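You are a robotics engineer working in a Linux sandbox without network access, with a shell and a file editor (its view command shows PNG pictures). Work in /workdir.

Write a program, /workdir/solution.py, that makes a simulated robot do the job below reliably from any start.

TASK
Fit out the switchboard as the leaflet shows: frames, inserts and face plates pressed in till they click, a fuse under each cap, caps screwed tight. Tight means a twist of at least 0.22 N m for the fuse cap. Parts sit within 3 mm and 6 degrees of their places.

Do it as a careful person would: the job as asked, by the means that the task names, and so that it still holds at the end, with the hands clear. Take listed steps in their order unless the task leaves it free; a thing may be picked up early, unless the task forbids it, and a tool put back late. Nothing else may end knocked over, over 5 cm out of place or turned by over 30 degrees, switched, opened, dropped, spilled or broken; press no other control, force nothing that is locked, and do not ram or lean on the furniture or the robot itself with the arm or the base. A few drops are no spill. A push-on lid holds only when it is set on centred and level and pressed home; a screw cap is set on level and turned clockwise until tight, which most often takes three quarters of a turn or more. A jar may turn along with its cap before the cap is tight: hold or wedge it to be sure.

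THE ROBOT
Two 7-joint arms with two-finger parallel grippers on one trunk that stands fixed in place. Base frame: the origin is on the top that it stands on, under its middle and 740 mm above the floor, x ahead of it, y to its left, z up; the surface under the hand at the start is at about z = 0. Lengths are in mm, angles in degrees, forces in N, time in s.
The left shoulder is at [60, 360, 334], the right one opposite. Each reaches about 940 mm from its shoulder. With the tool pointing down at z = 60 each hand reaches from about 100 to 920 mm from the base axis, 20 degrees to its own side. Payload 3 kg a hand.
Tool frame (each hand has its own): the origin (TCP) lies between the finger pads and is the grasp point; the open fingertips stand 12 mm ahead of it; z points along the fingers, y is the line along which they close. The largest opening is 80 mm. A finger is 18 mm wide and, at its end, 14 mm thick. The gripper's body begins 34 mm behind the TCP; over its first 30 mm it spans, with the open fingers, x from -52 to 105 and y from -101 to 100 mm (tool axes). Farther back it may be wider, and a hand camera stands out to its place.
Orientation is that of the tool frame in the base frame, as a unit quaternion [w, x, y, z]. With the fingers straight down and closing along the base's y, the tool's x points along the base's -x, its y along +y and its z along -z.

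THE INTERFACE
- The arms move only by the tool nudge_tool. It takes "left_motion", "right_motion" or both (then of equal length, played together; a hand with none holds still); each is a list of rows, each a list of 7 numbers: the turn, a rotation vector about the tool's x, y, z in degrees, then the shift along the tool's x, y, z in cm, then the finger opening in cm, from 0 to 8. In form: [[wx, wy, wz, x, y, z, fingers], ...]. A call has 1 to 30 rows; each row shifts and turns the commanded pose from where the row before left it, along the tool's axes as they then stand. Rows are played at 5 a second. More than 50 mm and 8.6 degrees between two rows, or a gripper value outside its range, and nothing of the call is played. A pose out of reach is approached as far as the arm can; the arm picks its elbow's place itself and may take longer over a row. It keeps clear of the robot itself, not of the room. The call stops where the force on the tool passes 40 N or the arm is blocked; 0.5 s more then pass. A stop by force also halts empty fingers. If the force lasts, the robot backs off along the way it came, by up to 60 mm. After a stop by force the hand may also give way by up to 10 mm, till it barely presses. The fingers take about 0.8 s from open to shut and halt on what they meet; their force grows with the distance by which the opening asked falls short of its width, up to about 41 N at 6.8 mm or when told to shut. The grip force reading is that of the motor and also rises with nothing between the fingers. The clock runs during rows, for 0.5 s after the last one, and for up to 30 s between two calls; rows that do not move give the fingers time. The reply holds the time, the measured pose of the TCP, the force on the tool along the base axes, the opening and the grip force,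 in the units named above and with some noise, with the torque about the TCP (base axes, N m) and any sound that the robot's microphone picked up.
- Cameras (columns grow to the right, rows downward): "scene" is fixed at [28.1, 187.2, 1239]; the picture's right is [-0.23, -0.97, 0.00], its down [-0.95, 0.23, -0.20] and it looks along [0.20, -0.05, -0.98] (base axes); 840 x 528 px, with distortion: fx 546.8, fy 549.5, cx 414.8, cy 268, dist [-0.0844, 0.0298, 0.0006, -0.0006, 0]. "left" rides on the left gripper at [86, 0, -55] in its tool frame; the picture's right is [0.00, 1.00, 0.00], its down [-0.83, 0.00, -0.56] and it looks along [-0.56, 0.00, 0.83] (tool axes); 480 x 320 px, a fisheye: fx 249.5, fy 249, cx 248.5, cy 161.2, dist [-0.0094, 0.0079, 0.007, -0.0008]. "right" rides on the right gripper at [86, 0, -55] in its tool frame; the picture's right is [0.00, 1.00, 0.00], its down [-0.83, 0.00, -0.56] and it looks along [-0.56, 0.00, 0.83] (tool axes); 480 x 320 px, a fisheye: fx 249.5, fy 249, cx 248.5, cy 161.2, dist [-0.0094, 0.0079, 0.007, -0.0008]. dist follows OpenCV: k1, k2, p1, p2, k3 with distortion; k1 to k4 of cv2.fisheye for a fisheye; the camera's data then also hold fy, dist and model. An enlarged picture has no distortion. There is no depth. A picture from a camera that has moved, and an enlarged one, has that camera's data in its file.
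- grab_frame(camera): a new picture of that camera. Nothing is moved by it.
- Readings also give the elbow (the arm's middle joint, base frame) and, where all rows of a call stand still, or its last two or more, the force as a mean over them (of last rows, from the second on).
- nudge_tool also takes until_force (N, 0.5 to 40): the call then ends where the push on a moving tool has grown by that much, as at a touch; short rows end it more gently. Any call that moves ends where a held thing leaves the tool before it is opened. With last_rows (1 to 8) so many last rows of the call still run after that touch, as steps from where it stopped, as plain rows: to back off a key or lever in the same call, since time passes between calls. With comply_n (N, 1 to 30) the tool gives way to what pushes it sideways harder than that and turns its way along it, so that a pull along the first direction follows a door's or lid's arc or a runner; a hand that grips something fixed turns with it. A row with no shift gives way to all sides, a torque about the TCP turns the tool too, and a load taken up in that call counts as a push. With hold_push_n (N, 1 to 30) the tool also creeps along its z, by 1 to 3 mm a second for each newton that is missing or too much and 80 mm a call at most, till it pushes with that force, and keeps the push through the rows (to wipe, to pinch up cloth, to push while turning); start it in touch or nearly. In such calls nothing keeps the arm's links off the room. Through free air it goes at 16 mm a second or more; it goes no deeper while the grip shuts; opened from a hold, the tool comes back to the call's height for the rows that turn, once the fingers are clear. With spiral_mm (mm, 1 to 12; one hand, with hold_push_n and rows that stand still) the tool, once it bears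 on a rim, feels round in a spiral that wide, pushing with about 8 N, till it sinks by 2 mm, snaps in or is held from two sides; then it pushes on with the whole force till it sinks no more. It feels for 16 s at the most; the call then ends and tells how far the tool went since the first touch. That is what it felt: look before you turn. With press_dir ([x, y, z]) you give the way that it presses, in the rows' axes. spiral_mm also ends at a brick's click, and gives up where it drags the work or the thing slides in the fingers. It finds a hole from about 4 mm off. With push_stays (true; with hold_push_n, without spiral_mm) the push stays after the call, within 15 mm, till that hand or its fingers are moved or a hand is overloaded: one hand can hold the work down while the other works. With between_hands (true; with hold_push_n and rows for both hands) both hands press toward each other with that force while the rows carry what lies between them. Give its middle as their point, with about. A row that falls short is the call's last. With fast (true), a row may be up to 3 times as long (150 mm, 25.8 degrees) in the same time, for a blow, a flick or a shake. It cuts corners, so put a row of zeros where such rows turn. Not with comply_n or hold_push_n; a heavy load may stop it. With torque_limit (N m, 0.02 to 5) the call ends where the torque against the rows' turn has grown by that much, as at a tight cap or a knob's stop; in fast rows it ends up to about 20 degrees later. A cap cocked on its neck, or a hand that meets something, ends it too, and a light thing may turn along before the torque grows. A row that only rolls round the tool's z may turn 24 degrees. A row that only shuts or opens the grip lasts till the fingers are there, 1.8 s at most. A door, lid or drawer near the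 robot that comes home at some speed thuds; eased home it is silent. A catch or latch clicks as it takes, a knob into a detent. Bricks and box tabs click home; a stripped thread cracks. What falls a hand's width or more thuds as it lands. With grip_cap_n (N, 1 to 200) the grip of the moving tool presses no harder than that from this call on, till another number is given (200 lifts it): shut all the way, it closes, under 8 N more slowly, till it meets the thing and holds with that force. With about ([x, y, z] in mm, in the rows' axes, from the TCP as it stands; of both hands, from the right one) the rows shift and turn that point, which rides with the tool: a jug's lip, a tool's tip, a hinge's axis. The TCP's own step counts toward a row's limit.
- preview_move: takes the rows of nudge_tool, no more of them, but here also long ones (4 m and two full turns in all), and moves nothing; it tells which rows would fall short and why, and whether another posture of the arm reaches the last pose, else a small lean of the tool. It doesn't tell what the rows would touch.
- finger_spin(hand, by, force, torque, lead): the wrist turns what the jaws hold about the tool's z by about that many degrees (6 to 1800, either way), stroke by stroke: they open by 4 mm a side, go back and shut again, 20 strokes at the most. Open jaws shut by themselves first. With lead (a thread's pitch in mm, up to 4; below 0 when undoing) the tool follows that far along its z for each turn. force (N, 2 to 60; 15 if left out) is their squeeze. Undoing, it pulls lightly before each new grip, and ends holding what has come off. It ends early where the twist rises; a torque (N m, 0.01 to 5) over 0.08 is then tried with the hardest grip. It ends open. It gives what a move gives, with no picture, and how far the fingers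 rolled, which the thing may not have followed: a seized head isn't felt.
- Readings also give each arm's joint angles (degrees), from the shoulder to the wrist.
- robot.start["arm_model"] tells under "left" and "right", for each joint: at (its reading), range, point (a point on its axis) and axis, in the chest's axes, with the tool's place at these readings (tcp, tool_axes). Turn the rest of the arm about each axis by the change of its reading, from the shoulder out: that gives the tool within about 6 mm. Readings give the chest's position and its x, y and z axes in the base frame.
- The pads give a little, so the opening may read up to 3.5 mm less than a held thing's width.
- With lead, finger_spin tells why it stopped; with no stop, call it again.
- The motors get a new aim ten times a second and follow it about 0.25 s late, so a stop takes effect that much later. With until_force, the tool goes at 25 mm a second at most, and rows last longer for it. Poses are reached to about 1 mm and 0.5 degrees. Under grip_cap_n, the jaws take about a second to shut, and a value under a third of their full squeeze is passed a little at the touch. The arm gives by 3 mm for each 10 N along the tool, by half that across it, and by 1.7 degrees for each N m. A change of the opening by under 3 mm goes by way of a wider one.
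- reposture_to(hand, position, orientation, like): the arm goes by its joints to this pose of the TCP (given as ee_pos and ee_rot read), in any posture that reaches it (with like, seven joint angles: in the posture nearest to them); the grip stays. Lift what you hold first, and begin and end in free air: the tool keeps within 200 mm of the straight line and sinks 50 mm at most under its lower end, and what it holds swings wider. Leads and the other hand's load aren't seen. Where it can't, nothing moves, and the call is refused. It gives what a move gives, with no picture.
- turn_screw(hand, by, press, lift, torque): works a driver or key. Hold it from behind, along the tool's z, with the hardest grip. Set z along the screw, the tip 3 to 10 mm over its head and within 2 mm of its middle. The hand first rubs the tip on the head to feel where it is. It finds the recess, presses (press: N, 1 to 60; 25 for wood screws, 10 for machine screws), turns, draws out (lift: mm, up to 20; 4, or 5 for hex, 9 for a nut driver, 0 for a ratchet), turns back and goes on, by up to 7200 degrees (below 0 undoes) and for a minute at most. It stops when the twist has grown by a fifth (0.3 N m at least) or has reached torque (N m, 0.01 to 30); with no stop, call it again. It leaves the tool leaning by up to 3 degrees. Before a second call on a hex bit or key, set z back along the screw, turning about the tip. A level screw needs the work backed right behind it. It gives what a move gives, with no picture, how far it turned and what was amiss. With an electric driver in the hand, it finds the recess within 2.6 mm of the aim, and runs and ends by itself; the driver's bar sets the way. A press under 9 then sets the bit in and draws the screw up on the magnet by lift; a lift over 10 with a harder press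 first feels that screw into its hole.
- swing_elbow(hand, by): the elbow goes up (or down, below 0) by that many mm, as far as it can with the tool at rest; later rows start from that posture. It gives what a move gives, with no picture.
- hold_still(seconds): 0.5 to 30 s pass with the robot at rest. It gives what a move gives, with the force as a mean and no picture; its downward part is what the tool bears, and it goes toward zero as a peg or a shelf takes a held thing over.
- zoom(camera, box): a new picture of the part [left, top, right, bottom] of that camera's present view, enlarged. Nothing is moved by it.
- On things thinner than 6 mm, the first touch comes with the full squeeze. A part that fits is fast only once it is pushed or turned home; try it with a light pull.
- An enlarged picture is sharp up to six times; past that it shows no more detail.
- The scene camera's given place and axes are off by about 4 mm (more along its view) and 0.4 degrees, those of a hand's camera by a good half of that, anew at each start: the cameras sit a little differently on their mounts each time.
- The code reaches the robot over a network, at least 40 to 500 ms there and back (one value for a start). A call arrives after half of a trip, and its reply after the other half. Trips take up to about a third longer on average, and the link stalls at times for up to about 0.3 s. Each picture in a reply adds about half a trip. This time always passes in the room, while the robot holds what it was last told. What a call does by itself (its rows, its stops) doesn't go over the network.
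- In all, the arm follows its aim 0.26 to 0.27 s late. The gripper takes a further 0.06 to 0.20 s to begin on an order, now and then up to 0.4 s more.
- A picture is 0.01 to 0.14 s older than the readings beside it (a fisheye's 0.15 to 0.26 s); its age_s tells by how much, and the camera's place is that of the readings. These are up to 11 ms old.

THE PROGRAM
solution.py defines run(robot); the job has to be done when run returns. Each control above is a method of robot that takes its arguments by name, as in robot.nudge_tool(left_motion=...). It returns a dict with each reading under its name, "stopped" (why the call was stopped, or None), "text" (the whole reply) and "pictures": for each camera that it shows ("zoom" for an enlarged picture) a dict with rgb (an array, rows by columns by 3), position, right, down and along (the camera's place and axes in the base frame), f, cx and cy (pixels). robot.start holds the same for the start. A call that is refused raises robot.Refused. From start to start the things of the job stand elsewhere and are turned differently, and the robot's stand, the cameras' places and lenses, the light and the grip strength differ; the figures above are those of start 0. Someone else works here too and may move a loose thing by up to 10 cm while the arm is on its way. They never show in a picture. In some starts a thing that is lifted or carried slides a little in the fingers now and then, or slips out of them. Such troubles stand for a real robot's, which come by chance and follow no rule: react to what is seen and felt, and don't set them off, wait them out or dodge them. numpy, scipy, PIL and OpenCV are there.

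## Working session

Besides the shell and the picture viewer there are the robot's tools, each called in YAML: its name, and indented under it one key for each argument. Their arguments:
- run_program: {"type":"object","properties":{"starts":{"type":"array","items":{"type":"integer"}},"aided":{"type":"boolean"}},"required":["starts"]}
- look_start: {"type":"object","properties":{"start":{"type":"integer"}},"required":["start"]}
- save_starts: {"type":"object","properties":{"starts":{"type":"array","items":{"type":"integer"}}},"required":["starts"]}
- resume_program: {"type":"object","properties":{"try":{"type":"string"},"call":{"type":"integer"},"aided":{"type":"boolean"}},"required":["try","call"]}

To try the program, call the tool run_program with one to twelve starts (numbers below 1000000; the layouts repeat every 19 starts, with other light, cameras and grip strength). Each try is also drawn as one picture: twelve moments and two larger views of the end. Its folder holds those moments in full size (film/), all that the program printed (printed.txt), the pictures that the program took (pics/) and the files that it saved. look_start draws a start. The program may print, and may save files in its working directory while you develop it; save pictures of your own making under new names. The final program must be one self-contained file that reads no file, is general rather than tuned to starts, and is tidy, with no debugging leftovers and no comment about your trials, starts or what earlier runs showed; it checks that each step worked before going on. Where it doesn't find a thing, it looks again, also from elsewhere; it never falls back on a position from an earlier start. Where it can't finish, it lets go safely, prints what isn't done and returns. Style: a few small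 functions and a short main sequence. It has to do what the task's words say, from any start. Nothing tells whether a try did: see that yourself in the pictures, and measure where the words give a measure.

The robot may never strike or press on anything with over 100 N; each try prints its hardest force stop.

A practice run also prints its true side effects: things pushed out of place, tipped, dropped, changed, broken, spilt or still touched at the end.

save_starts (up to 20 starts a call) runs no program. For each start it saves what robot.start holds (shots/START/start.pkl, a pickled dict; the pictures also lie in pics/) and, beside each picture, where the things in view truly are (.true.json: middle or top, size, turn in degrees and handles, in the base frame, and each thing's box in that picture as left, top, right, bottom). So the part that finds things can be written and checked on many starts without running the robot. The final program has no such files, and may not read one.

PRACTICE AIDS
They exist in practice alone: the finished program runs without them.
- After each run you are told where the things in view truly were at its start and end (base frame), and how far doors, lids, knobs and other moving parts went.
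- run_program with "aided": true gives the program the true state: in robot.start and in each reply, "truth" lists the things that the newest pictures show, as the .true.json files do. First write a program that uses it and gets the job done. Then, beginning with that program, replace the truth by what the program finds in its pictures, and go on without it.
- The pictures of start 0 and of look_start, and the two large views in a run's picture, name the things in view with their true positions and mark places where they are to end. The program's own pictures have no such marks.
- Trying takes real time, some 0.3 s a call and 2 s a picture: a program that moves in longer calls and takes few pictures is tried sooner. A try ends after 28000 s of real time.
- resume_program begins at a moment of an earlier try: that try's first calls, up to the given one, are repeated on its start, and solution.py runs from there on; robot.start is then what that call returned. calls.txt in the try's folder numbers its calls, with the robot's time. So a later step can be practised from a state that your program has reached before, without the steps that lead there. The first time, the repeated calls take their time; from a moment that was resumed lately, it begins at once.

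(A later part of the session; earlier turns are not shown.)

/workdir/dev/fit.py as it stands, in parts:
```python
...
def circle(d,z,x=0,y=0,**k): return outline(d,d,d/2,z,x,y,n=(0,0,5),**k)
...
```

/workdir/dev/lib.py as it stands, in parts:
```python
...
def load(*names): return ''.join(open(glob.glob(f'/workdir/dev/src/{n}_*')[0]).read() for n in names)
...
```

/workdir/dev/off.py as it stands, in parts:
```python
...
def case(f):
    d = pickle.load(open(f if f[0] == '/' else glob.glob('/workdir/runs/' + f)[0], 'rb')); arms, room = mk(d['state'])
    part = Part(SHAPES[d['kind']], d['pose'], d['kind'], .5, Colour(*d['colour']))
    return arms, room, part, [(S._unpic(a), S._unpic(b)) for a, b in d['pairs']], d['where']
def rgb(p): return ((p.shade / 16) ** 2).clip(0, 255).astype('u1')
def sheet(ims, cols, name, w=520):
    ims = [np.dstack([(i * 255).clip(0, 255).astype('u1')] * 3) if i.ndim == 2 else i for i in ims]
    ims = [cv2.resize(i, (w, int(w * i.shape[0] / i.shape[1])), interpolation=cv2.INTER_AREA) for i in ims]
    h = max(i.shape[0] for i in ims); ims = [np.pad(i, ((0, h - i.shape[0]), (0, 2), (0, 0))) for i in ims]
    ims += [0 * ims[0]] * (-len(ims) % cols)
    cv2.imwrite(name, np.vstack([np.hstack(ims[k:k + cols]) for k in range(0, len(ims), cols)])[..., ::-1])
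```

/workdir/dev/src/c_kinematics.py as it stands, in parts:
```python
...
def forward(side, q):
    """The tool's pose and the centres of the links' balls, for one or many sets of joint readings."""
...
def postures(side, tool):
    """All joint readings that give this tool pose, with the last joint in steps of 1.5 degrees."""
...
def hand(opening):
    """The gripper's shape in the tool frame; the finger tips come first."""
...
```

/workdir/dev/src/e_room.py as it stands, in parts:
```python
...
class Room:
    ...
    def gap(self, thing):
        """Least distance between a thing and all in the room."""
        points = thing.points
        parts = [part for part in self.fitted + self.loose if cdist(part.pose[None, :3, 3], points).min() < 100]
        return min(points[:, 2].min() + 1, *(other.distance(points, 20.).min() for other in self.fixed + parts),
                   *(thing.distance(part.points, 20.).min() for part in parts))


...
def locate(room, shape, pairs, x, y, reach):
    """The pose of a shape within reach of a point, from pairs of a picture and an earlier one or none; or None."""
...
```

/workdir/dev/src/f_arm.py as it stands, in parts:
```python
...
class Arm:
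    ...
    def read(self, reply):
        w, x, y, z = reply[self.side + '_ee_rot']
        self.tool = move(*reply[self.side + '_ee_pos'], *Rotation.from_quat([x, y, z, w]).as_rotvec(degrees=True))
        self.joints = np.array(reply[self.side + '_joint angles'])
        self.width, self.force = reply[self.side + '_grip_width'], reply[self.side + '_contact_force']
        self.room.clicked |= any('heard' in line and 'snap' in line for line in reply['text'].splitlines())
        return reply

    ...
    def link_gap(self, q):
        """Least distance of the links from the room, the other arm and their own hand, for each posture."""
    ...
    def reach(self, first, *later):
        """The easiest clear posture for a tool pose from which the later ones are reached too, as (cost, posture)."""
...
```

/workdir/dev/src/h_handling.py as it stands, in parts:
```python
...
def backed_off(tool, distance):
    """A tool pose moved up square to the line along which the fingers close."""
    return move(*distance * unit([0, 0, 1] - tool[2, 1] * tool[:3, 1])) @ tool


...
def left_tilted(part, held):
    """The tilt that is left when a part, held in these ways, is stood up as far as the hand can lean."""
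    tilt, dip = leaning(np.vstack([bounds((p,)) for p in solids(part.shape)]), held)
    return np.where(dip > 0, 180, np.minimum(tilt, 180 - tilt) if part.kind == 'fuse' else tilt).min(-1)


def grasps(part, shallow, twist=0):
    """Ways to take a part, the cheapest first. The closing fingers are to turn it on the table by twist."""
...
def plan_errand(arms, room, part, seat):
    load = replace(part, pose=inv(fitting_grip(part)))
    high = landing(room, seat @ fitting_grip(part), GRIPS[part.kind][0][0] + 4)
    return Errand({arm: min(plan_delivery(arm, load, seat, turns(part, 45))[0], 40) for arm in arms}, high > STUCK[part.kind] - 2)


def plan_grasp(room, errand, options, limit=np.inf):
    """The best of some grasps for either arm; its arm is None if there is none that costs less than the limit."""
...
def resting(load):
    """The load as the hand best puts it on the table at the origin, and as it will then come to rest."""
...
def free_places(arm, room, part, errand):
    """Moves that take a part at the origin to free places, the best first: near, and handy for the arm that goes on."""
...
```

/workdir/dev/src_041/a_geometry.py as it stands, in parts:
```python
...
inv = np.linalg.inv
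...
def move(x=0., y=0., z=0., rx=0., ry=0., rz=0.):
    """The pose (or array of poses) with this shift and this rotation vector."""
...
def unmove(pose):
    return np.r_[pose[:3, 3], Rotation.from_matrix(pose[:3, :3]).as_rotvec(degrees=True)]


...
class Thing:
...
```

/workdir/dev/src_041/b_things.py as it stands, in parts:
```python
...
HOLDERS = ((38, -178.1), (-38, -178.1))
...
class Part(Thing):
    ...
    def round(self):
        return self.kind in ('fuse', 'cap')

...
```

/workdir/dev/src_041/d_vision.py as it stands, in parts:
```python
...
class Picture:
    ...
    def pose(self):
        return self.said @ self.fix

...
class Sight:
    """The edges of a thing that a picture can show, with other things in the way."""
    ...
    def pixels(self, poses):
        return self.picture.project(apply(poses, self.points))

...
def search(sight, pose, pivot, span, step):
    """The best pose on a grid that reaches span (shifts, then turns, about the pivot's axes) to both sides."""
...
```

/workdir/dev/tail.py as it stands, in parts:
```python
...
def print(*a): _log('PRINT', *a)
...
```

View /tmp/s.png

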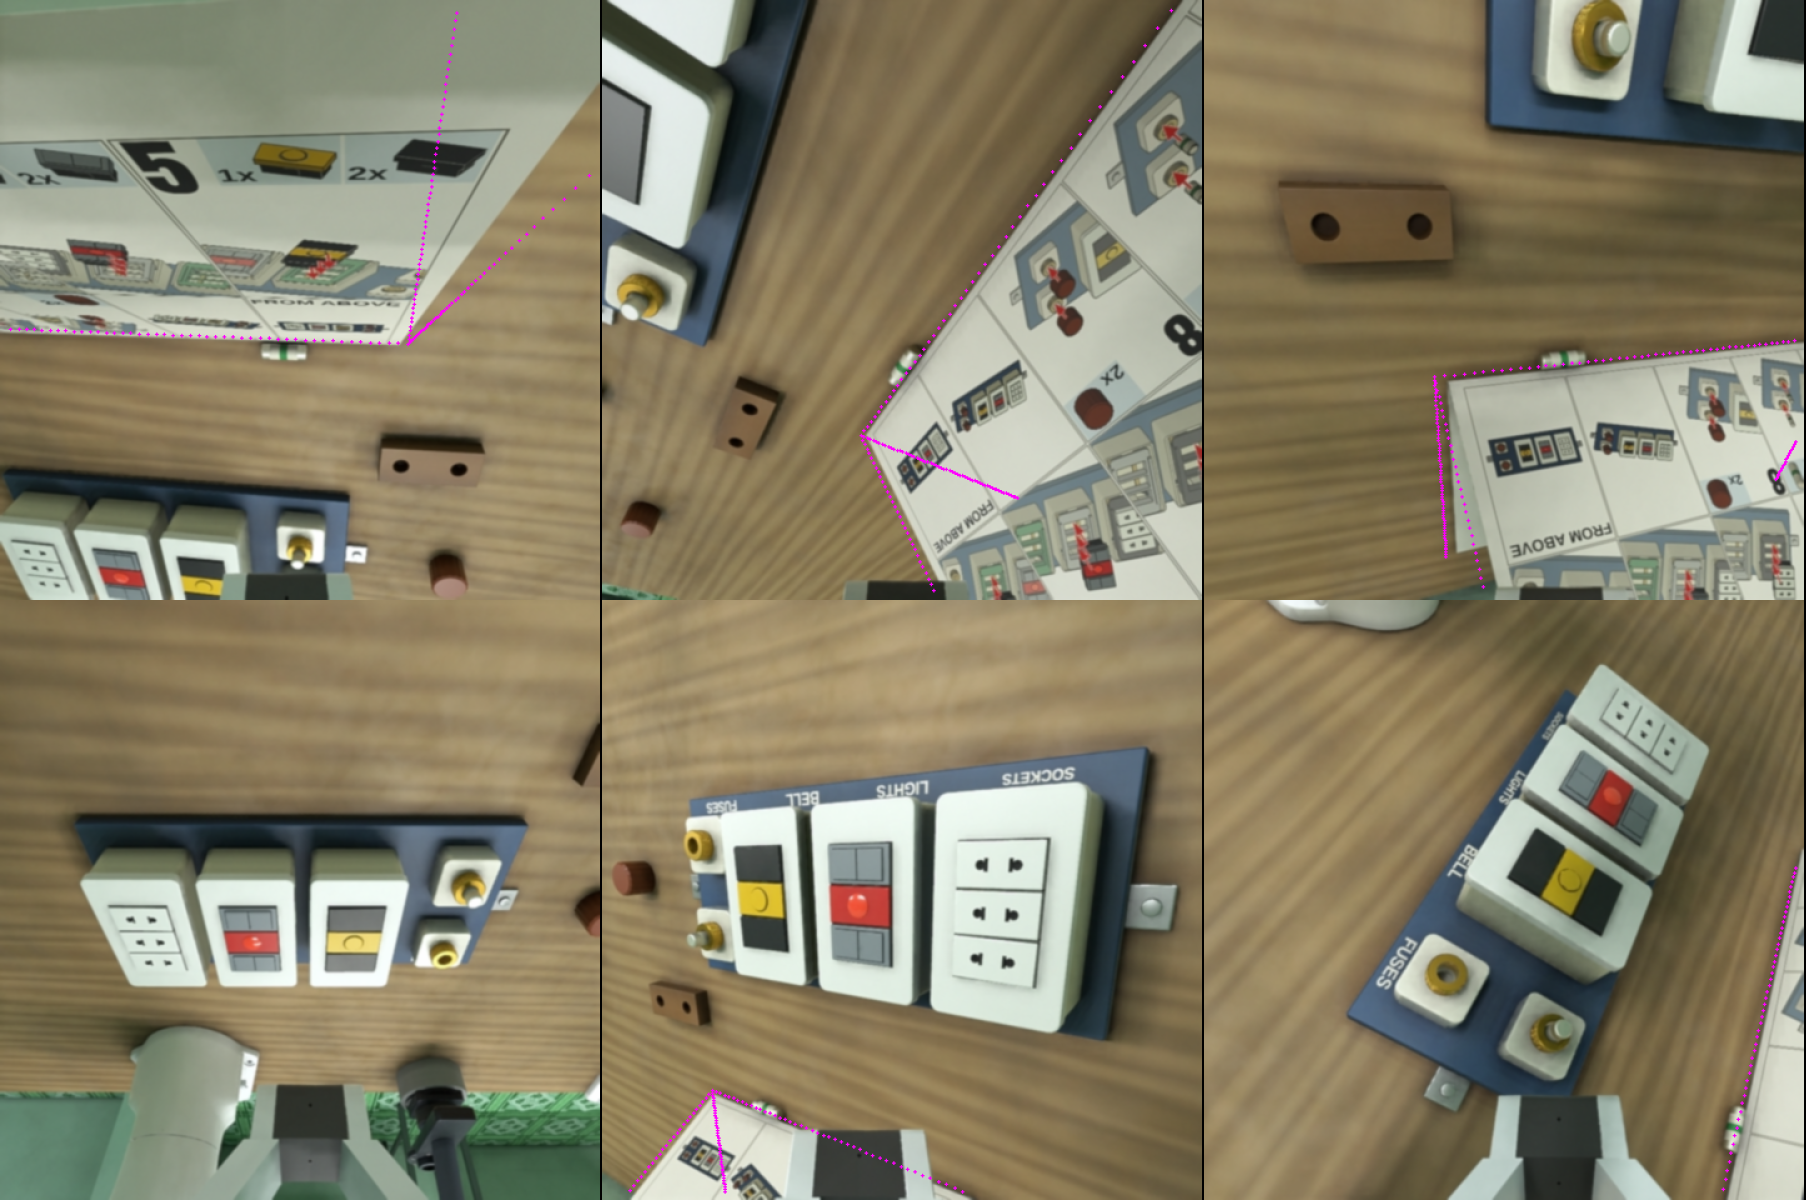

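```bash
cd /workdir; dev/log 046_start80 1240 1330 | head -50; cat > /tmp/a2.py <<'E'
from off import *
arms, room, part, pairs, (x,y,r) = case('046_start80/locate1279.pkl')
part.pose = locate(room, part.shape, pairs, x, y, r); print(unmove(part.pose), part.middle, part.pose[2,2])
pickle.dump(part.pose, open('/tmp/cap80.pkl','wb'))
ims=[]
for p,_ in pairs:
    im=rgb(p).copy(); s=Sight(p,part)
    for u in s.pixels(part.pose): cv2.circle(im,tuple(u.round().astype(int).tolist()),1,(255,0,255),-1)
    ims.append(im)
sheet(ims,3,'/tmp/s.png',400)
E
dev/py /tmp/a2.py
```

```text
1243 rough 340 -102 3 [329. -192. 36.]
1251 locate 329 -192 (array([333., -196., 35.]), 'tilt 110') cpu 9 [('fuse cap', [332.0, -197.0, 35.0], 112)]
1251 recovered [318.5 -195.9 40. -137.1 23.2 -96.6] middle [332.6 -195.94 34.95]
1251 grasp left cost 80 w 30 42 STAGE z [-0.34 -0.06 -0.94] hover 55 [42. 37. 18. 102. 10. 51. -40.] cpu 85.6
1255 measure cap [1.01 1.53 -0. 0. -0. -1.7] sup 0.64
1257 nudge_ l until_=5 [338.6, -199.7, 53.9] F [0.4, -1.4, 0.5] w 41.4 
1260 nudge_ l until_=20 [338.2, -199.3, 106.9] F [-0.9, 0.8, 0.6] w 29.4 
1260 plan down cpu 10.2 [68. 20. 7. 133. -5. 27. 34.]
1263 measure cap [-1.53 -0.22 0. 0.01 -0. -0.06] sup 0.61
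1265 nudge_ l until_=4 [191.6, -146.2, 39.8] F [-0.2, 0.9, -0.3] w 29.4 
1266 nudge_ l until_=3 [191.2, -145.6, 36.3] F [0.0, 0.3, 1.6] w 29.4 row 7: F changed by as much as was
1268 set down [177.7 -152.3 17. -100.9 -20.1 -85.5] UNSURE
1268 RECOVER cap [177.7 -152.3 17. -100.9 -20.1 -85.5]
1274 rough 188 -142 2 [192. -146. 21.]
1279 locate 192 -146 (array([191., -145., 17.]), 'tilt 90') cpu 16 [('fuse cap', [191.0, -146.0, 17.0], 90)]
1279 recovered [180. -155.9 17.4 57.1 99.7 110.7] middle [190.52 -145.19 17.3]
1279 grasp left cost 30 w 34 46 STAGE z [-0.01 0. -1.] hover 55 [67. 21. 7. 133. -5. 26. -56.] cpu 7.1
1282 measure cap [0.63 -0.12 -0. -0. 0. 0.29] sup 0.68
1284 nudge_ l until_=5 [195.0, -141.0, 30.3] F [0.1, 0.1, -0.3] w 45.4 
1287 nudge_ l until_=20 [195.9, -142.0, 84.2] F [-0.1, -0.5, -0.5] w 33.0 
1287 PRINT there is no room to put the cap down; trying again
1287 PRINT there is no room to put the cap down; trying again
1287 PRINT there is no room to put the cap down; trying again
1287 PRINT there is no room to put the cap down; trying again
1287 PRINT there is no room to put the cap down; trying again
1287 PRINT there is no room to put the cap down; trying again
1287 PRINT there is no room to put the cap down; trying again
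1287 PRINT there is no room to put the cap down; trying again
1287 PRINT there is no room to put the cap down; trying again
1287 PRINT there is no room to put the cap down; trying again
1287 PRINT there is no room to put the cap down; trying again
1287 PRINT there is no room to put the cap down; trying again
1287 PRINT there is no room to put the cap down; trying again
1287 PRINT there is no room to put the cap down; trying again
1287 PRINT there is no room to put the cap down; trying again
1287 PRINT there is no room to put the cap down; trying again
1287 PRINT Stopped: the cap could not be fitted. Not fitted: cap.
[ 180.   -155.86   17.14   39.69  101.24   99.97] [ 190.53 -145.17   17.14] -0.00017008910899389643
```

View /tmp/s.png

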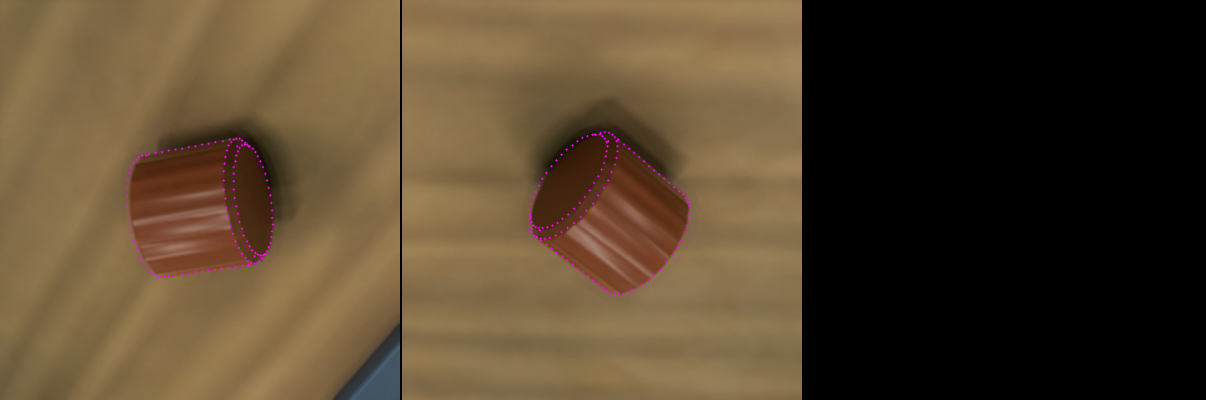

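```bash
cd /workdir; cat > /tmp/a2.py <<'E'
from off import *
arms, room, part, pairs, (x,y,r) = case('046_start80/locate1279.pkl')
part.pose = pickle.load(open('/tmp/cap80.pkl','rb')); room.loose.append(part); room.stray=part
seat = room.board.pose @ move(*HOLDERS[1],34)
print('table',room.table, 'board', unmove(room.board.pose))
errand = plan_errand(arms, room, part, seat); print(errand.costs.values())
gs = grasps(part, errand.shallow)
for g in gs[:400:25]: print('%.1f'%g.cost, g.width, g.tool[:3,2], 'gap %.1f' % room.gap(Thing(hand(g.opening), g.tool)), left_tilted(part,g.held), [round(a.reach(backed_off(g.tool,55),g.tool)[0],1) for a in arms])
g = plan_grasp(room, errand, gs); print(g.cost, g.arm.side, g.tool[:3,2], left_tilted(part,g.held), unmove(g.held))
arm=g.arm; room.loose.remove(part); arm.load=replace(part,pose=g.held); arm.width=33; arm.joints=g.posture; arm.tool=arm.aim=forward(arm.side,g.posture)[0]
held,rest=resting(arm.load); tool=held@inv(arm.load.pose); print('held',held[2,2],'rest',rest[2,2],'tool',unmove(tool),tool[:3,2])
import collections; c=collections.Counter()
for place in free_places(arm, room, replace(arm.load,pose=rest), errand)[:600]:
    a=room.gap(Thing(hand(round(arm.width + 10)), move(z=3) @ place @ tool)); b=room.gap(Thing(hand(80)[4:],place@tool))
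    q=postures(arm.side, place@tool); lg=arm.link_gap(q).max() if len(q) else -99
    c[(a>=1,b>2,round(b,1) if b>0 else 0, round(lg) if lg>0 else 0)]+=1
print(c.most_common(12))
E
dev/py /tmp/a2.py
```

```text
table [[-100. -810.]
 [ 830.  605.]] board [340.19 -56.73   0.    -0.     0.    -0.  ]
dict_values([np.float64(3.2798754244771295), np.float64(25.325484533467602)])
20.9 34 [-0.33 -0.37 -0.87] gap -17.0 6.000000000000026 [np.float64(4.9), np.float64(5.0)]
24.5 34 [-0.33 -0.37 -0.87] gap -12.8 6.000000000000026 [np.float64(5.0), np.float64(5.1)]
26.4 34 [-0.41 -0.45 -0.79] gap -14.6 16.500000000000025 [np.float64(6.6), np.float64(3.0)]
27.9 34 [-0.61 -0.39 -0.69] gap -29.0 9.000000000000066 [np.float64(6.7), np.float64(2.9)]
29.1 34 [-0.25  0.07 -0.97] gap -8.4 24.00000000000002 [np.float64(3.4), np.float64(22.8)]
30.4 34 [ 0.11 -0.29 -0.95] gap 0.1 24.000000000000004 [np.float64(4.7), np.float64(8.1)]
32.1 34 [-0.08 -0.46 -0.88] gap 1.8 28.499999999999986 [np.float64(7.4), np.float64(4.3)]
34.4 34 [-0.49 -0.22 -0.84] gap -23.7 6.000000000000026 [np.float64(4.8), np.float64(6.5)]
51.8 34 [ 0.02 -0.02 -1.  ] gap 3.3 31.499999999999993 [np.float64(3.5), np.float64(23.3)]
53.0 34 [ 0.02 -0.02 -1.  ] gap 4.2 32.999999999999986 [np.float64(3.6), np.float64(21.4)]
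54.4 34 [ 0.11  0.07 -0.99] gap 2.6 64.50000000000001 [np.float64(10.2), np.float64(23.0)]
56.3 34 [ 0.2   0.16 -0.97] gap 3.3 67.5 [np.float64(13.2), np.float64(37.0)]
56.8 34 [ 0.38 -0.01 -0.92] gap 1.8 43.50000000000001 [np.float64(7.9), np.float64(29.4)]
57.6 34 [ 0.21 -0.2  -0.96] gap 1.3 31.499999999999968 [np.float64(5.6), np.float64(41.9)]
58.0 34 [ 0.38 -0.01 -0.92] gap 1.0 42.00000000000003 [np.float64(7.9), np.float64(29.1)]
58.9 34 [ 0.11 -0.29 -0.95] gap -0.1 43.49999999999999 [np.float64(8.8), np.float64(8.4)]
34.76640569789348 left [ 0.02 -0.02 -1.  ] 29.999999999999993 [-20.5   -0.11  12.3  -69.28  69.28 -69.28]
held 2.196801065646114e-16 rest 0.0 tool [  3.1   -0.11  28.   180.     0.     0.  ] [ 0. -0. -1.]
[((np.True_, np.True_, np.float64(20.0), 34), 271), ((np.False_, np.False_, 0, 34), 69), ((np.True_, np.False_, 0, 34), 30), ((np.False_, np.False_, 0, 0), 18), ((np.True_, np.True_, np.float64(4.0), 34), 12), ((np.True_, np.True_, np.float64(12.4), 34), 10), ((np.True_, np.True_, np.float64(9.3), 34), 6), ((np.True_, np.True_, np.float64(7.0), 34), 6), ((np.True_, np.True_, np.float64(16.1), 34), 5), ((np.True_, np.True_, np.float64(16.7), 34), 5), ((np.True_, np.False_, np.float64(1.4), 34), 5), ((np.True_, np.False_, np.float64(1.0), 34), 5)]
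```

```bash
cd /workdir; grep -n STEP runs/046_start76/log.txt | sed -n 13,17p | cut -c1-80; A=$(grep STEP runs/046_start76/log.txt | sed -n 13p | sed -E 's/^\[ *([0-9]+).*/\1/'); dev/log 046_start76 $A $((A+150)) | cut -c1-150 | head -120
```

```text
269:[581 1034.2] STEP plate (0, 86, 52) rss 561
432:[783 1391.3] STEP plate (0, 86, 52) rss 561
449:[813 1442.9] STEP plate (0, 0, 52) rss 561
471:[845 1497.8] STEP fuse (38, -178.1, 24) rss 561
487:[878 1559.8] STEP fuse (-38, -178.1, 24) rss 561
581 nudge_ r until_=6 rel [0.3 -0.2 13.] F [0.2, -0.2, 0.8] w 30.3 row 20: F changed by as much as wa heard: snap
581 touch blank 0.2 clicked
581 STEP plate (0, 86, 52) rss 561
592 found plate [483. 332.7 0. 0. 0. -4.1] score 0.76 [-0.31 -0.09 0.68 0.8 nan]
592 grasp left cost 17 w 74 80 ready z [0. 0. -1.] hover 55 [7. 13. -3. 151. 2. 16. -2.] cpu 0.7
595 measure plate [0.48 -0.32 -0. 0. 0. -0.01] sup 0.89
597 nudge_ l until_=5 [484.0, 331.3, 14.6] F [0.5, -0.4, 0.4] w 79.7 
600 nudge_ l until_=20 [485.5, 333.0, 70.4] F [-0.6, 0.2, -0.3] w 73.2 
603 measure plate [-0.12 0.95 -0. -0.01 0. 0.03] sup 0.73
603 seat [0.04 -0.41 0.06 -0.01 -0.02 -0.06] level 67.0
604 repost l rel [4. -0. 25.6] F [0.7, -0.9, -0.1] w 73.2 
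605 nudge_ l until_=5 rel [4. -0.4 12.2] F [0.7, -0.7, 0.7] w 73.2 
605 REFUSED reposture_to it found no way there; nothing moved [array([109.2, -15.7, -98.3, 166. , -46.8, 21. , 56.4])] [109.2 -15.7 -98.3 166. -46.8 2
606 nudge_ l rel [4. 0.5 10.] F [0.8, -0.4, -0.3] w 73.2 
607 nudge_ l rel [4. -0.6 3.1] F [-0.3, 0.4, 5.8] w 73.2 
608 nudge_ l until_=6 rel [2.4 -0.2 3.1] F [1.6, -0.8, 1.7] w 73.2 row 5: F changed by as much as was
609 nudge_ l rel [2.4 -0.5 2.6] F [-1.1, 2.1, 10.9] w 73.2 
610 nudge_ l rel [1.5 -0. 3.7] F [-0.6, -0.1, 0.0] w 73.2 row 3: the arm was blocked (arm ne
611 nudge_ l rel [2.1 -0. 20.1] F [0.0, -0.3, -0.1] w 73.2 
612 repost l rel [0.4 -0.1 25.7] F [0.3, -0.8, 0.4] w 73.2 
613 measure plate [-1.13 0.6 0. -0.01 0.02 -0.02] sup 0.55
613 seat [0.1 -0.3 0.1 -0.03 -0.03 0.09] level 67.0
614 repost l rel [3.6 -0.1 25.3] F [-0.4, -0.1, -0.8] w 73.2 
615 nudge_ l until_=5 rel [3.1 -0.3 10.5] F [0.1, -0.5, 0.2] w 73.2 
616 repost l rel [4.4 -0.3 9.7] F [-0.5, 0.2, 0.1] w 73.2 
617 nudge_ l rel [4.2 -0.6 4.3] F [1.1, -0.9, 0.6] w 73.2 
618 nudge_ l until_=6 rel [1.7 -0.3 4.6] F [0.6, 0.3, 1.9] w 73.2 row 7: F changed by as much as was
619 nudge_ l rel [1.4 -0.6 4.1] F [0.4, -0.2, 0.2] w 73.2 
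620 nudge_ l rel [2.5 -0.4 2.9] F [-0.9, 0.4, 6.6] w 73.2 row 3: F passed its limit at 40 N 
621 nudge_ l rel [2.4 -0.4 17.2] F [0.8, 0.0, 0.4] w 73.2 
622 repost l rel [-0.2 0. 25.1] F [-0.1, 0.3, -0.1] w 73.2 
623 measure plate [-1.54 0.82 0. -0. 0.02 0.14] sup 0.50
623 seat [0.06 -0.32 0.01 -0. 0.01 0.01] level 66.9
624 repost l rel [4.2 -0.3 25.4] F [-0.4, -0.8, 0.1] w 73.2 
625 nudge_ l until_=5 rel [3.5 0.1 10.4] F [-0.2, -0.6, -0.5] w 73.2 
626 repost l rel [4.3 -0. 9.8] F [0.8, -0.4, -0.5] w 73.2 
627 nudge_ l rel [3.7 -0.1 5.1] F [-0.6, 0.3, 2.4] w 73.2 
628 nudge_ l until_=6 rel [1.3 -0.4 5.4] F [-0.1, -0.3, 0.2] w 73.2 row 8: F changed by as much as was
629 nudge_ l rel [0.9 -0.2 5.3] F [0.0, -1.1, -0.7] w 73.2 
630 nudge_ l rel [-0.1 -0.8 -0.5] F [0.1, 0.4, 0.0] w 73.2 row 12: F passed its limit at 40 N
631 nudge_ l rel [-0.5 -1.3 -0.5] F [0.3, -0.4, -0.1] w 73.2 row 2: F passed its limit at 40 N 
635 repost l rel [0.4 -171.4 25.9] F [0.1, -0.6, -0.7] w 73.2 
636 measure plate [-0.49 0.26 0. 0. 0.06 -0.27] sup 0.59
636 seat [-0.95 -0.34 -0.15 0.07 0.02 -0.03] level 66.8
637 repost l rel [4.4 0.2 25.4] F [0.0, 1.2, -0.8] w 73.2 
638 nudge_ l until_=5 rel [3.7 0.3 10.8] F [-0.3, 0.3, -0.7] w 73.2 
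639 repost l rel [4.5 0.4 9.2] F [-0.2, 0.4, 0.0] w 73.2 
640 nudge_ l rel [4. -1. 3.8] F [2.8, -1.3, 1.7] w 73.2 
641 nudge_ l until_=6 rel [1. -0.4 3.9] F [0.7, -0.4, 0.3] w 73.2 row 12: F changed by as much as wa
642 nudge_ l rel [0.4 -0.4 2.5] F [1.3, 1.0, -0.1] w 73.2 
643 nudge_ l rel [1.3 -1.2 -0.9] F [-0.8, -0.6, 10.7] w 73.2 
644 nudge_ l rel [1.4 -1.2 -0.9] F [-0.6, -0.9, 17.9] w 73.2 
646 PRINT this plate does not fit; trying again
646 plan down cpu 1.0 [62. 7. 11. 162. -7. 11. -101.]
649 measure plate [-0.65 -1.05 0. 0. 0.03 -0.06] sup 0.61
651 nudge_ l until_=4 [158.8, 10.5, 20.5] F [-0.7, -0.7, 0.2] w 73.2 
652 nudge_ l until_=3 [159.5, 10.0, 15.6] F [-0.4, 0.2, 0.0] w 73.2 row 6: F changed by as much as was
654 set down [160. 10. 0. 0. 0. -180.] 
656 found plate [464. 472.7 0. 0. 0. 0.] score 0.89 [-0.31 -0.1 0.66 0.64 nan]
656 grasp left cost 17 w 74 80 ready z [0. 0. -1.] hover 55 [-10. 13. -5. 152. 4. 16. -18.] cpu 0.3
658 measure plate [0.25 -0.43 -0. 0. -0. 0.17] sup 0.89
660 nudge_ l until_=5 [463.6, 472.1, 15.1] F [-0.9, -0.3, -0.2] w 80.0 
663 nudge_ l until_=20 [462.6, 472.3, 69.6] F [-0.4, -0.2, -0.6] w 73.0 
667 measure plate [-0.76 0.57 -0. -0.05 -0.06 -0.03] sup 0.73
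667 seat [0.06 0.28 -0.03 0. 0.02 0.02] level 66.6
669 nudge_ l until_=5 rel [3.6 -0. 10.7] F [0.4, 0.4, 0.7] w 73.0 
670 repost l rel [3.9 -0.1 9.5] F [0.5, 0.6, 0.3] w 73.0 
671 nudge_ l rel [4.1 -1.5 2.9] F [-0.6, -0.8, 7.3] w 73.0 
672 nudge_ l until_=6 rel [2.6 -0.8 3.2] F [1.0, -0.2, 2.3] w 73.0 row 5: F changed by as much as was
673 nudge_ l rel [2.7 -1.3 2.7] F [-0.6, 0.7, 8.2] w 73.0 
674 nudge_ l rel [2. -0.7 4.8] F [0.6, -1.9, -0.1] w 73.0 
675 nudge_ l rel [3. -1.4 19.5] F [0.3, 0.1, -0.9] w 73.0 
676 repost l rel [0.2 -0.2 25.5] F [0.6, 0.3, -0.9] w 73.0 
677 measure plate [-2.98 0.46 0. 0.01 0.06 -0.18] sup 0.52
677 measure plate [-0.05 0.91 -0.85 0. 3.01 0.02] sup 0.69
677 seat [0.02 -0.23 -0.01 0.01 0.01 0.09] level 65.7
679 nudge_ l until_=5 rel [3.7 0.1 9.8] F [-0.4, -0.6, 0.5] w 73.0 
680 repost l rel [3.8 0.1 9.9] F [0.1, 0.6, 0.0] w 73.0 
681 nudge_ l rel [3.8 -0.3 4.9] F [-0.4, -0.5, 0.1] w 73.0 
682 nudge_ l until_=6 rel [3. -0.6 3.3] F [-0.8, 1.4, 6.5] w 73.0 row 4: F changed by as much as was
683 nudge_ l rel [2.8 -1. 4.3] F [1.8, -1.7, 5.7] w 73.0 
684 nudge_ l rel [2.6 -1.1 3.4] F [0.8, 1.6, 2.1] w 73.0 row 3: F passed its limit at 49 N 
685 nudge_ l rel [1.4 -1.3 21.4] F [-0.1, -0.2, -0.1] w 73.0 
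686 repost l rel [-0.4 0.6 25.7] F [0.1, -0.3, -0.5] w 73.0 
687 measure plate [1.93 0.15 0. 0. -0.01 0.] sup 0.47
687 measure plate [-0.05 0.27 0.09 0.01 5.13 0.3] sup 0.61
687 seat [0.32 -0.46 -0.01 0. 0.01 0.03] level 65.8
688 repost l rel [4. -0.3 25.6] F [0.5, 0.1, -0.9] w 73.0 
689 nudge_ l until_=5 rel [4. -0.1 10.5] F [-0.1, -0.3, 0.1] w 73.0 
690 repost l rel [3.9 0.1 9.6] F [0.2, -0.9, -1.0] w 73.0 
691 nudge_ l rel [4.6 -1. 4.5] F [-1.2, -0.5, 5.4] w 73.0 
692 nudge_ l until_=6 rel [2.4 -0.3 4.6] F [-0.9, 0.4, 3.5] w 73.0 row 6: F changed by as much as was
693 nudge_ l rel [2.4 -0.6 5.] F [-1.0, 2.6, 13.0] w 73.1 
694 nudge_ l rel [2.8 -0.9 2.6] F [-5.5, 1.5, 28.7] w 73.1 
695 nudge_ l rel [2.4 -1.4 17.7] F [0.4, -0.2, 0.5] w 73.1 
695 PRINT the plate does not go in; trying again
696 plan down cpu 0.7 [68. 41. -8. 101. 7. 33. 12.]
700 measure plate [2.21 0.99 -0. 0.01 0.02 -0.17] sup 0.38
700 measure plate [-0.05 1.33 -0.86 -0.01 5.09 0.06] sup 0.71
702 nudge_ l until_=4 [399.9, -229.4, 21.3] F [-0.3, 0.2, 0.7] w 73.1 
703 nudge_ l until_=3 [399.8, -229.8, 15.1] F [0.8, 0.3, 1.4] w 73.1 row 9: F changed by as much as was
705 set down [399.9 -229.9 0. 0. 0. -45.3] 
708 found plate [466. 644. 0. 0. 0. 94.1] score 0.75 [-0.3 -0.11 0.63 0.65 nan]
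708 grasp left cost 18 w 74 80 ready z [0. 0. -1.] hover 55 [-33. 20. -2. 138. 2. 22. -122.] cpu 0.3
711 measure plate [0.82 -0.22 -0. -0. -0. 0.53] sup 0.90
713 nudge_ l until_=5 [468.6, 643.2, 14.9] F [-0.3, -0.2, 0.0] w 79.7 
716 nudge_ l until_=20 [465.0, 643.5, 70.4] F [0.5, -0.5, 0.8] w 73.0 
720 measure plate [-0.93 -1.24 -0. 0.03 -0.15 0.1] sup 0.73
720 seat [0.02 0.39 -0.11 0.01 -0.04 0.04] level 66.3
721 repost l rel [4. 0.2 25.4] F [1.0, 0.4, -0.8] w 73.0 
722 nudge_ l until_=5 rel [4.2 -1.2 10.5] F [0.0, -0.1, 0.0] w 73.0 
723 repost l rel [4.6 0.3 9.6] F [-0.3, 0.6, -0.1] w 73.0 
724 nudge_ l rel [4.3 -1.1 3.1] F [-3.0, -0.6, 12.5] w 73.0 
725 nudge_ l until_=6 rel [3.4 -1.2 3.5] F [1.0, -0.5, 2.7] w 73.0 row 5: F changed by as much as was
726 nudge_ l rel [3.3 -1.2 3.3] F [-2.3, -0.4, 10.1] w 73.0 
727 nudge_ l rel [2.7 -1.1 2.8] F [-1.7, 0.0, 6.3] w 73.0 row 12: F passed its limit at 43 N
728 nudge_ l rel [2.9 -0.8 18.5] F [0.2, 0.2, -1.4] w 73.0 
729 repost l rel [0.3 -0.4 25.7] F [-0.4, -0.6, 0.0] w 73.0 
730 measure plate [0.29 -0.86 -0. -0.01 -0. -0.02] sup 0.46
730 measure plate [-0.09 -1.1 -0.93 0.01 -4. -0.09] sup 0.70
```

```bash
cd /workdir; cat > /tmp/a3.py <<'E'
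import re,glob,numpy as np,collections
rows=[]
for f in sorted(glob.glob('/workdir/runs/0[34]*/log.txt')):
    L=open(f).read().split('\n'); cal=[l for l in L if 'calibrated' in l]
    if not cal: continue
    b=np.array(re.findall(r'\[([^\[\]]*)\]',cal[-1])[-1].split(),float); c,s=np.cos(np.radians(b[5])),np.sin(np.radians(b[5]))
    step=None;side=None;cur=None
    for l in L:
        m=re.search(r'STEP (.*) \((.*), (.*), (.*)\)',l)
        if m: step=m.group(1); x,y=float(m.group(2)),float(m.group(3)); cur=None
        m=re.search(r'grasp (left|right)',l)
        if m: side=m.group(1); cur=None
        if '  seat ' in l and step:
            p=b[:2]+[c*x-s*y,s*x+c*y]; d=np.linalg.norm(p-[60,360 if side=='left' else -360])
            if cur is None: cur=[f.split('/')[-2],step.split()[-1] if 'frame' in step else step if step in('plate','fuse','cap') else 'insert',side,d,0,0]; rows.append(cur)
            cur[4]+=1
        if cur and ('passed its limit' in l or 'blocked' in l): cur[5]+=1
for kind in ('frame','insert','plate','fuse','cap'):
    print(kind)
    for lo,hi in ((0,300),(300,330),(330,360),(360,400),(400,450),(450,550),(550,650),(650,750),(750,1000)):
        r=[q for q in rows if q[1]==kind and lo<=q[3]<hi]
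        if r: print('  %d-%d n=%d tries/deliv %.2f stops/deliv %.2f'%(lo,hi,len(r),np.mean([q[4] for q in r]),np.mean([q[5] for q in r])), sorted({q[0] for q in r if q[5]})[:5])
E
python /tmp/a3.py
```

```text
frame
  330-360 n=23 tries/deliv 1.00 stops/deliv 0.26 ['045_start73']
  400-450 n=17 tries/deliv 1.00 stops/deliv 0.00 []
  450-550 n=11 tries/deliv 1.00 stops/deliv 0.00 []
  550-650 n=8 tries/deliv 1.00 stops/deliv 0.00 []
  650-750 n=61 tries/deliv 1.00 stops/deliv 0.00 []
  750-1000 n=3 tries/deliv 1.00 stops/deliv 0.00 []
insert
  300-330 n=26 tries/deliv 1.00 stops/deliv 0.19 ['041_start65', '041_start66', '041_start71', '046_start75', '046_start82']
  330-360 n=29 tries/deliv 1.00 stops/deliv 0.07 ['040_start59', '041_start70']
  360-400 n=26 tries/deliv 1.00 stops/deliv 0.04 ['041_start66']
  400-450 n=23 tries/deliv 1.00 stops/deliv 0.00 []
  450-550 n=49 tries/deliv 1.80 stops/deliv 0.00 []
  550-650 n=31 tries/deliv 1.00 stops/deliv 0.00 []
  650-750 n=77 tries/deliv 1.00 stops/deliv 0.00 []
  750-1000 n=22 tries/deliv 1.09 stops/deliv 0.00 []
plate
  0-300 n=12 tries/deliv 1.67 stops/deliv 0.00 []
  300-330 n=11 tries/deliv 2.36 stops/deliv 1.91 ['040_start57', '040_start59', '046_start76', '046_start78']
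  330-360 n=1 tries/deliv 1.00 stops/deliv 0.00 []
  400-450 n=14 tries/deliv 1.07 stops/deliv 0.00 []
  450-550 n=21 tries/deliv 1.10 stops/deliv 0.00 []
  550-650 n=5 tries/deliv 1.00 stops/deliv 0.00 []
  650-750 n=54 tries/deliv 1.31 stops/deliv 0.00 []
  750-1000 n=5 tries/deliv 1.20 stops/deliv 0.00 []
fuse
  300-330 n=2 tries/deliv 1.00 stops/deliv 0.00 []
  330-360 n=5 tries/deliv 1.00 stops/deliv 0.00 []
  360-400 n=12 tries/deliv 1.08 stops/deliv 0.00 []
  400-450 n=7 tries/deliv 1.00 stops/deliv 0.00 []
  450-550 n=20 tries/deliv 1.00 stops/deliv 0.00 []
  550-650 n=5 tries/deliv 1.40 stops/deliv 0.00 []
  650-750 n=5 tries/deliv 1.00 stops/deliv 0.00 []
  750-1000 n=1 tries/deliv 1.00 stops/deliv 0.00 []
cap
  300-330 n=2 tries/deliv 1.00 stops/deliv 3.50 ['040_start54', '041_start66']
  330-360 n=2 tries/deliv 1.00 stops/deliv 0.00 []
  360-400 n=9 tries/deliv 1.00 stops/deliv 0.56 ['040_start53', '040_start62', '041_start63']
  400-450 n=17 tries/deliv 1.00 stops/deliv 0.12 ['040_start53', '041_start71']
  450-550 n=11 tries/deliv 1.00 stops/deliv 0.00 []
  550-650 n=4 tries/deliv 1.00 stops/deliv 0.00 []
  650-750 n=4 tries/deliv 1.00 stops/deliv 0.00 []
```

```bash
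cd /workdir; for r in 045_start73 041_start65 041_start66 041_start71 046_start75 046_start82 040_start59 040_start54 040_start53 040_start62 041_start63 046_start78; do echo "== $r"; grep -E "passed its limit|blocked" runs/$r/log.txt | sed -E 's/ +/ /g' | cut -c1-150 | head -4; done; head -c 1500 runs/046_start76/calls.txt | tail -c 600; grep -E "^ *62[0-1]" runs/046_start76/calls.txt | cut -c1-400
```

```text
== 045_start73
[351 735.8] repost r [343.9, -157.1, 62.4] F [-2.9, 1.0, -0.8] w 34.7 stopped: F passed its limit at 41 heard: pop
[352 737.2] repost r [343.9, -156.2, 63.1] F [-4.5, 0.3, -0.3] w 34.9 stopped: F passed its limit at 41 
[353 738.6] repost r [344.0, -155.9, 64.0] F [-4.7, 1.6, 0.1] w 34.8 stopped: F passed its limit at 41 
[354 740.4] repost r [344.3, -147.7, 64.9] F [-1.8, -3.5, 1.2] w 34.8 stopped: F passed its limit at 42 
== 041_start65
[482 871.2] nudge_ l until_=6 rel [-0. 0.2 13.3] F [0.0, 0.4, 0.2] w 30.2 row 14: F passed its limit at 40 N heard: snap
== 041_start66
[293 558.8] nudge_ r until_=6 rel [ 0.1 0.4 13.4] F [0.2, -0.2, 1.2] w 30.4 row 13: F passed its limit at 40 N heard: snap
[450 830.3] nudge_ r until_=6 rel [ 0.8 0.5 13.4] F [0.0, -0.7, -0.4] w 30.2 row 15: F passed its limit at 40 N heard: snap
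[1254 2583.3] repost r [357.7, -342.3, 58.0] F [-22.7, -16.0, -4.1] w 21.6 stopped: F passed its limit at 49 
[1254 2583.3] PRINT the right arm was stopped: stopped (right hand): the force on the tool passed its limit at 49 N (the readings are from after the s
== 041_start71
[360 622.2] nudge_ l until_=6 rel [ 1.3 -0.5 13.8] F [0.0, -0.5, 0.8] w 30.2 row 15: F passed its limit at 40 N heard: snap
[1474 2852.9] nudge_ l until_=6 rel [-0.1 0.1 17.7] F [-0.1, 0.2, -0.6] w 7.4 row 11: F passed its limit at 40 N
== 046_start75
[670 1241.2] nudge_ l until_=6 rel [ 0.2 -0.5 13.2] F [-0.3, 0.8, -0.1] w 30.0 row 21: F passed its limit at 40 N heard: snap
[1155 2341.3] nudge_ l until_=6 [302.1, 64.7, 76.7] F [0.0, -0.6, 0.1] w 8.4 row 17: F passed its limit at 40 N
== 046_start82
[331 569.5] nudge_ l spiral=3 rel [-2.1 0.8 7.4] F [-0.3, 1.0, 0.8] w 44.2 row 5: F passed its limit at 40 N went: [-3.2, 0.8, -8.3]
== 040_start59
[193 368.9] nudge_ l until_=6 rel [-1.1 0.1 13.4] F [0.6, 0.2, 1.4] w 29.8 row 15: F passed its limit at 40 N heard: snap
[495 863.8] nudge_ l rel [-0.2 -0.3 -1.8] F [0.1, 0.2, -0.6] w 73.5 row 12: F passed its limit at 40 N
[496 865.1] nudge_ l rel [ 0.7 -0.2 -2.2] F [5.6, 1.7, 5.1] w 73.5 row 2: F passed its limit at 40 N 
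== 040_start54
[787 1724.7] nudge_ r until_=6 rel [-0. -0.3 17.9] F [-2.1, 0.0, 3.3] w 8.5 row 11: F passed its limit at 44 N
== 040_start53
[936 1763.9] nudge_ l until_=6 rel [-0.1 0.5 17.8] F [-0.3, 0.9, 0.1] w 8.5 row 11: F passed its limit at 40 N
[962 1808.2] repost l rel [-0.1 -0.6 12.3] F [0.2, 0.2, 0.8] w 33.4 stopped: F passed its limit at 40 
[962 1808.2] PRINT the left arm was stopped: stopped (left hand): the force on the tool passed its limit at 40 N (the readings are from after the stop
[1101 2190.0] nudge_ l until_=6 rel [ 0.2 0.6 17.8] F [-0.8, 0.8, 2.8] w 9.0 row 11: F passed its limit at 40 N
== 040_start62
[978 2000.3] nudge_ l until_=6 rel [-0.4 -0.4 18.4] F [-0.4, -0.9, -0.6] w 7.3 row 12: F passed its limit at 40 N
== 041_start63
[1477 3173.8] nudge_ l until_=6 rel [-0.4 0.1 17.7] F [-0.1, 0.6, 1.5] w 8.3 row 11: F passed its limit at 40 N
== 046_start78
[530 894.7] nudge_ l rel [ 0.3 1.5 -1.5] F [1.2, -0.2, 1.3] w 73.1 row 3: F passed its limit at 40 N 
to
47 84.7 s zoom
48 88.3 s reposture_to
49 88.4 s zoom
50 91.8 s reposture_to
51 94.2 s reposture_to
52 96.7 s reposture_to
53 99.2 s reposture_to
54 99.3 s zoom
55 113.6 s reposture_to
56 113.7 s zoom
57 116.8 s reposture_to
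58 119.1 s reposture_to
59 119.2 s zoom
60 122.1 s reposture_to
61 124.1 s reposture_to
62 124.2 s zoom
63 127.3 s reposture_to
64 127.4 s zoom
65 139.0 s nudge_tool
66 141.9 s reposture_to
67 144.1 s reposture_to
68 146.2 s reposture_to
69 146.3 s zoom
70 147.5 s reposture_to
71 150.3 s nudge_tool
72 151.1 s reposture_to
73 152.2 s nudge_tool
74 155.0 s nudge_tool
75 15620 1099.1 s nudge_tool
621 1100.2 s nudge_tool
```

```bash
cd /workdir; dev/log 046_start76 731 812 "  look|measure|seat" | cut -c1-150 | head -60
```

```text
732 nudge_ l until_=5 rel [3.2 -0.4 10.4] F [-0.1, -0.1, -1.1] w 73.0 
733 repost l rel [3.9 -0.2 9.6] F [-0.1, -0.6, -0.1] w 73.0 
734 nudge_ l rel [5.7 -0.8 3.3] F [-4.3, 1.4, 16.6] w 73.0 row 15: F passed its limit at 43 N
735 nudge_ l until_=6 rel [3.3 -0.9 3.5] F [-1.4, 0.7, 4.4] w 73.0 row 7: F changed by as much as was
736 nudge_ l rel [3.3 -1.1 3.2] F [-6.1, 1.4, 28.1] w 73.0 
737 nudge_ l rel [3.6 -0.8 3.2] F [-2.1, 1.4, 14.4] w 73.0 row 5: F passed its limit at 45 N 
738 nudge_ l rel [2.7 -0.1 19.4] F [0.1, 0.3, -1.0] w 73.0 
739 repost l rel [0.1 1. 25.5] F [-0.6, 0.5, 0.3] w 73.0 
742 nudge_ l until_=5 rel [3.9 0.4 10.3] F [-0.3, 0.9, -0.4] w 73.0 
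743 repost l rel [3.9 0. 9.7] F [0.0, -0.3, -0.7] w 73.0 
744 nudge_ l rel [4.1 -0.3 6.] F [-0.5, -0.4, -0.1] w 73.0 
745 nudge_ l until_=6 rel [1.7 -0.5 5.9] F [-0.7, 0.0, 1.2] w 73.0 row 8: F changed by as much as was
746 nudge_ l rel [1.4 -0.6 5.8] F [-0.2, -0.6, -0.1] w 73.0 
747 nudge_ l rel [1.1 -0.6 0.] F [-0.5, 1.2, 0.1] w 73.0 row 8: F passed its limit at 40 N 
748 nudge_ l rel [1.2 -0.6 -0.1] F [0.1, -0.5, 6.1] w 73.0 row 2: F passed its limit at 42 N 
749 nudge_ l rel [1.1 -0.5 -0.1] F [-4.6, 1.0, 12.9] w 73.0 row 1: F passed its limit at 40 N 
750 repost l rel [2.5 0.6 7.1] F [-2.8, -3.3, 0.7] w 73.0 stopped: F passed its limit at 43 heard: pop
751 plan down cpu 2.4 [20. 14. -12. 149. -0. 17. -82.]
755 nudge_ l until_=4 [489.8, 310.6, 18.4] F [-0.2, -0.7, -0.2] w 73.0 
756 nudge_ l until_=3 [490.3, 310.5, 15.0] F [0.0, 0.2, 0.4] w 73.0 row 7: F changed by as much as was
758 set down [490. 309.9 0. -0. -0. 90.1] 
761 found plate [490. 310.9 0. 0. 0. 89.2] score 0.89 [-0.26 -0.12 0.56 0.54 0.05]
761 grasp right cost 8 w 74 80 ready z [-0. 0. -1.] hover 55 [55. 71. 4. 44. -4. 65. -30.] cpu 0.3
768 nudge_ r until_=5 [490.5, 308.7, 15.3] F [0.0, -0.4, 0.5] w 79.9 
771 nudge_ r until_=20 [489.1, 309.8, 70.2] F [1.4, 0.3, 0.4] w 73.5 
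776 repost r rel [-3.8 -0.2 25.5] F [-0.3, -0.2, -1.1] w 73.5 
777 nudge_ r until_=5 rel [-3.4 -0.1 11.4] F [1.0, -0.7, 1.4] w 73.5 row 4: F changed by as much as was
778 repost r rel [-3.4 -0.1 11.3] F [-0.1, -0.6, 2.5] w 73.5 
779 nudge_ r rel [-3.9 0.4 6.5] F [-0.4, 0.5, 2.3] w 73.5 
780 nudge_ r until_=6 rel [1. -0.1 6.] F [-1.4, 0.7, 0.1] w 73.5 row 16: F changed by as much as wa
781 nudge_ r rel [1.5 0.1 5.6] F [0.7, -0.6, 0.7] w 73.5 
782 nudge_ r rel [0.5 -0.2 0.1] F [-1.9, -0.6, 8.2] w 73.5 heard: snap
783 nudge_ r rel [0.5 -0.2 -0.1] F [0.7, -1.2, 1.3] w 80.0 
783 STEP plate (0, 86, 52) rss 561
793 found plate [161. 11. 0. 0. 0. 0.] score 0.89 [-0.3 -0.11 0.58 0.74 0.03]
793 grasp right cost 4 w 74 80 ready z [0. -0. -1.] hover 55 [52. 10. 19. 158. -14. 13. -95.] cpu 0.4
798 nudge_ r until_=5 [160.0, 10.8, 15.4] F [0.5, -1.1, -0.6] w 80.0 
801 nudge_ r until_=20 [159.8, 10.2, 68.2] F [-0.3, 0.4, 0.1] w 73.3 
806 repost r rel [4.2 0.2 25.8] F [-0.4, 0.0, 0.4] w 73.3 
807 nudge_ r until_=5 rel [4. -0. 10.7] F [0.6, 1.4, 0.1] w 73.3 
808 repost r rel [4.1 -0. 9.5] F [0.2, -0.3, -0.5] w 73.3 
809 nudge_ r rel [3.7 -0.2 3.4] F [1.1, -1.0, 2.9] w 73.3 
810 nudge_ r until_=6 rel [0. -0. 2.3] F [1.2, 0.1, 1.0] w 73.3 row 14: F changed by as much as wa
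811 nudge_ r rel [-0.3 -0.4 1.1] F [-0.1, -0.6, -0.7] w 73.3 
812 nudge_ r rel [0.3 -0.2 -0.1] F [-0.6, -1.2, 9.4] w 73.3 heard: snap
```

```bash
cd /workdir; cat > /tmp/a1.py <<'E'
from off import *
arms, room, part, pairs, (x,y,r) = case('046_start82/rough986.pkl')
def hit(p,u,v,axis,val):
    k=p.shade.shape[1]/600; ray=p.pose[:3,:3]@np.r_[(np.array([u,v])*k-p.centre)/p.focal,1]; o=p.pose[:3,3]
    return o+ray*(val-o[axis])/ray[axis]
p=pairs[0][0]; print(p.pose[:3,3], hit(p,410,343,2,0), hit(p,0,331,2,0))
for yy in (-8,-12): print([hit(p,u,v,1,yy).round() for u,v in ((410,343),(460,235),(510,130),(600,85))])
p=pairs[1][0]; print(p.pose[:3,3],hit(p,864-602,437,2,0), hit(p,1190-602,0,2,0))
for yy in (-8,-12): print([hit(p,u-602,v,1,yy).round() for u,v in ((864,437),(900,512),(938,590))])
p=pairs[2][0]; print(p.pose[:3,3],hit(p,1450-1204,382,2,0), hit(p,1803-1204,343,2,0))
for yy in (-8,-12): print([hit(p,u-1204,v,1,yy).round() for u,v in ((1450,382),(1475,485),(1500,590),(1457,552))])
E
dev/py /tmp/a1.py
```

```text
[708.7   30.36 348.71] [572.33 -17.21   0.  ] [569.23 326.77   0.  ]
[array([599.,  -8.,  68.]), array([675.,  -8., 156.]), array([707.,  -8., 194.]), array([714.,  -8., 245.])]
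[array([587., -12.,  38.]), array([672., -12., 136.]), array([707., -12., 178.]), array([714., -12., 234.])]
[451.45 272.96 308.8 ] [576.32 -16.13   0.  ] [577.23 329.79   0.  ]
[array([573.,  -8.,   9.]), array([613.,  -8.,  81.]), array([649.,  -8., 146.])]
[array([575., -12.,   4.]), array([615., -12.,  78.]), array([652., -12., 143.])]
[393.74 -65.14 307.9 ] [577.9   -4.22   0.  ] [575.96 344.73   0.  ]
[array([566.,  -8.,  19.]), array([604.,  -8.,  86.]), array([638.,  -8., 144.]), array([747.,  -8.,  19.])]
[array([554., -12.,  39.]), array([589., -12., 101.]), array([621., -12., 156.]), array([722., -12.,  39.])]
```

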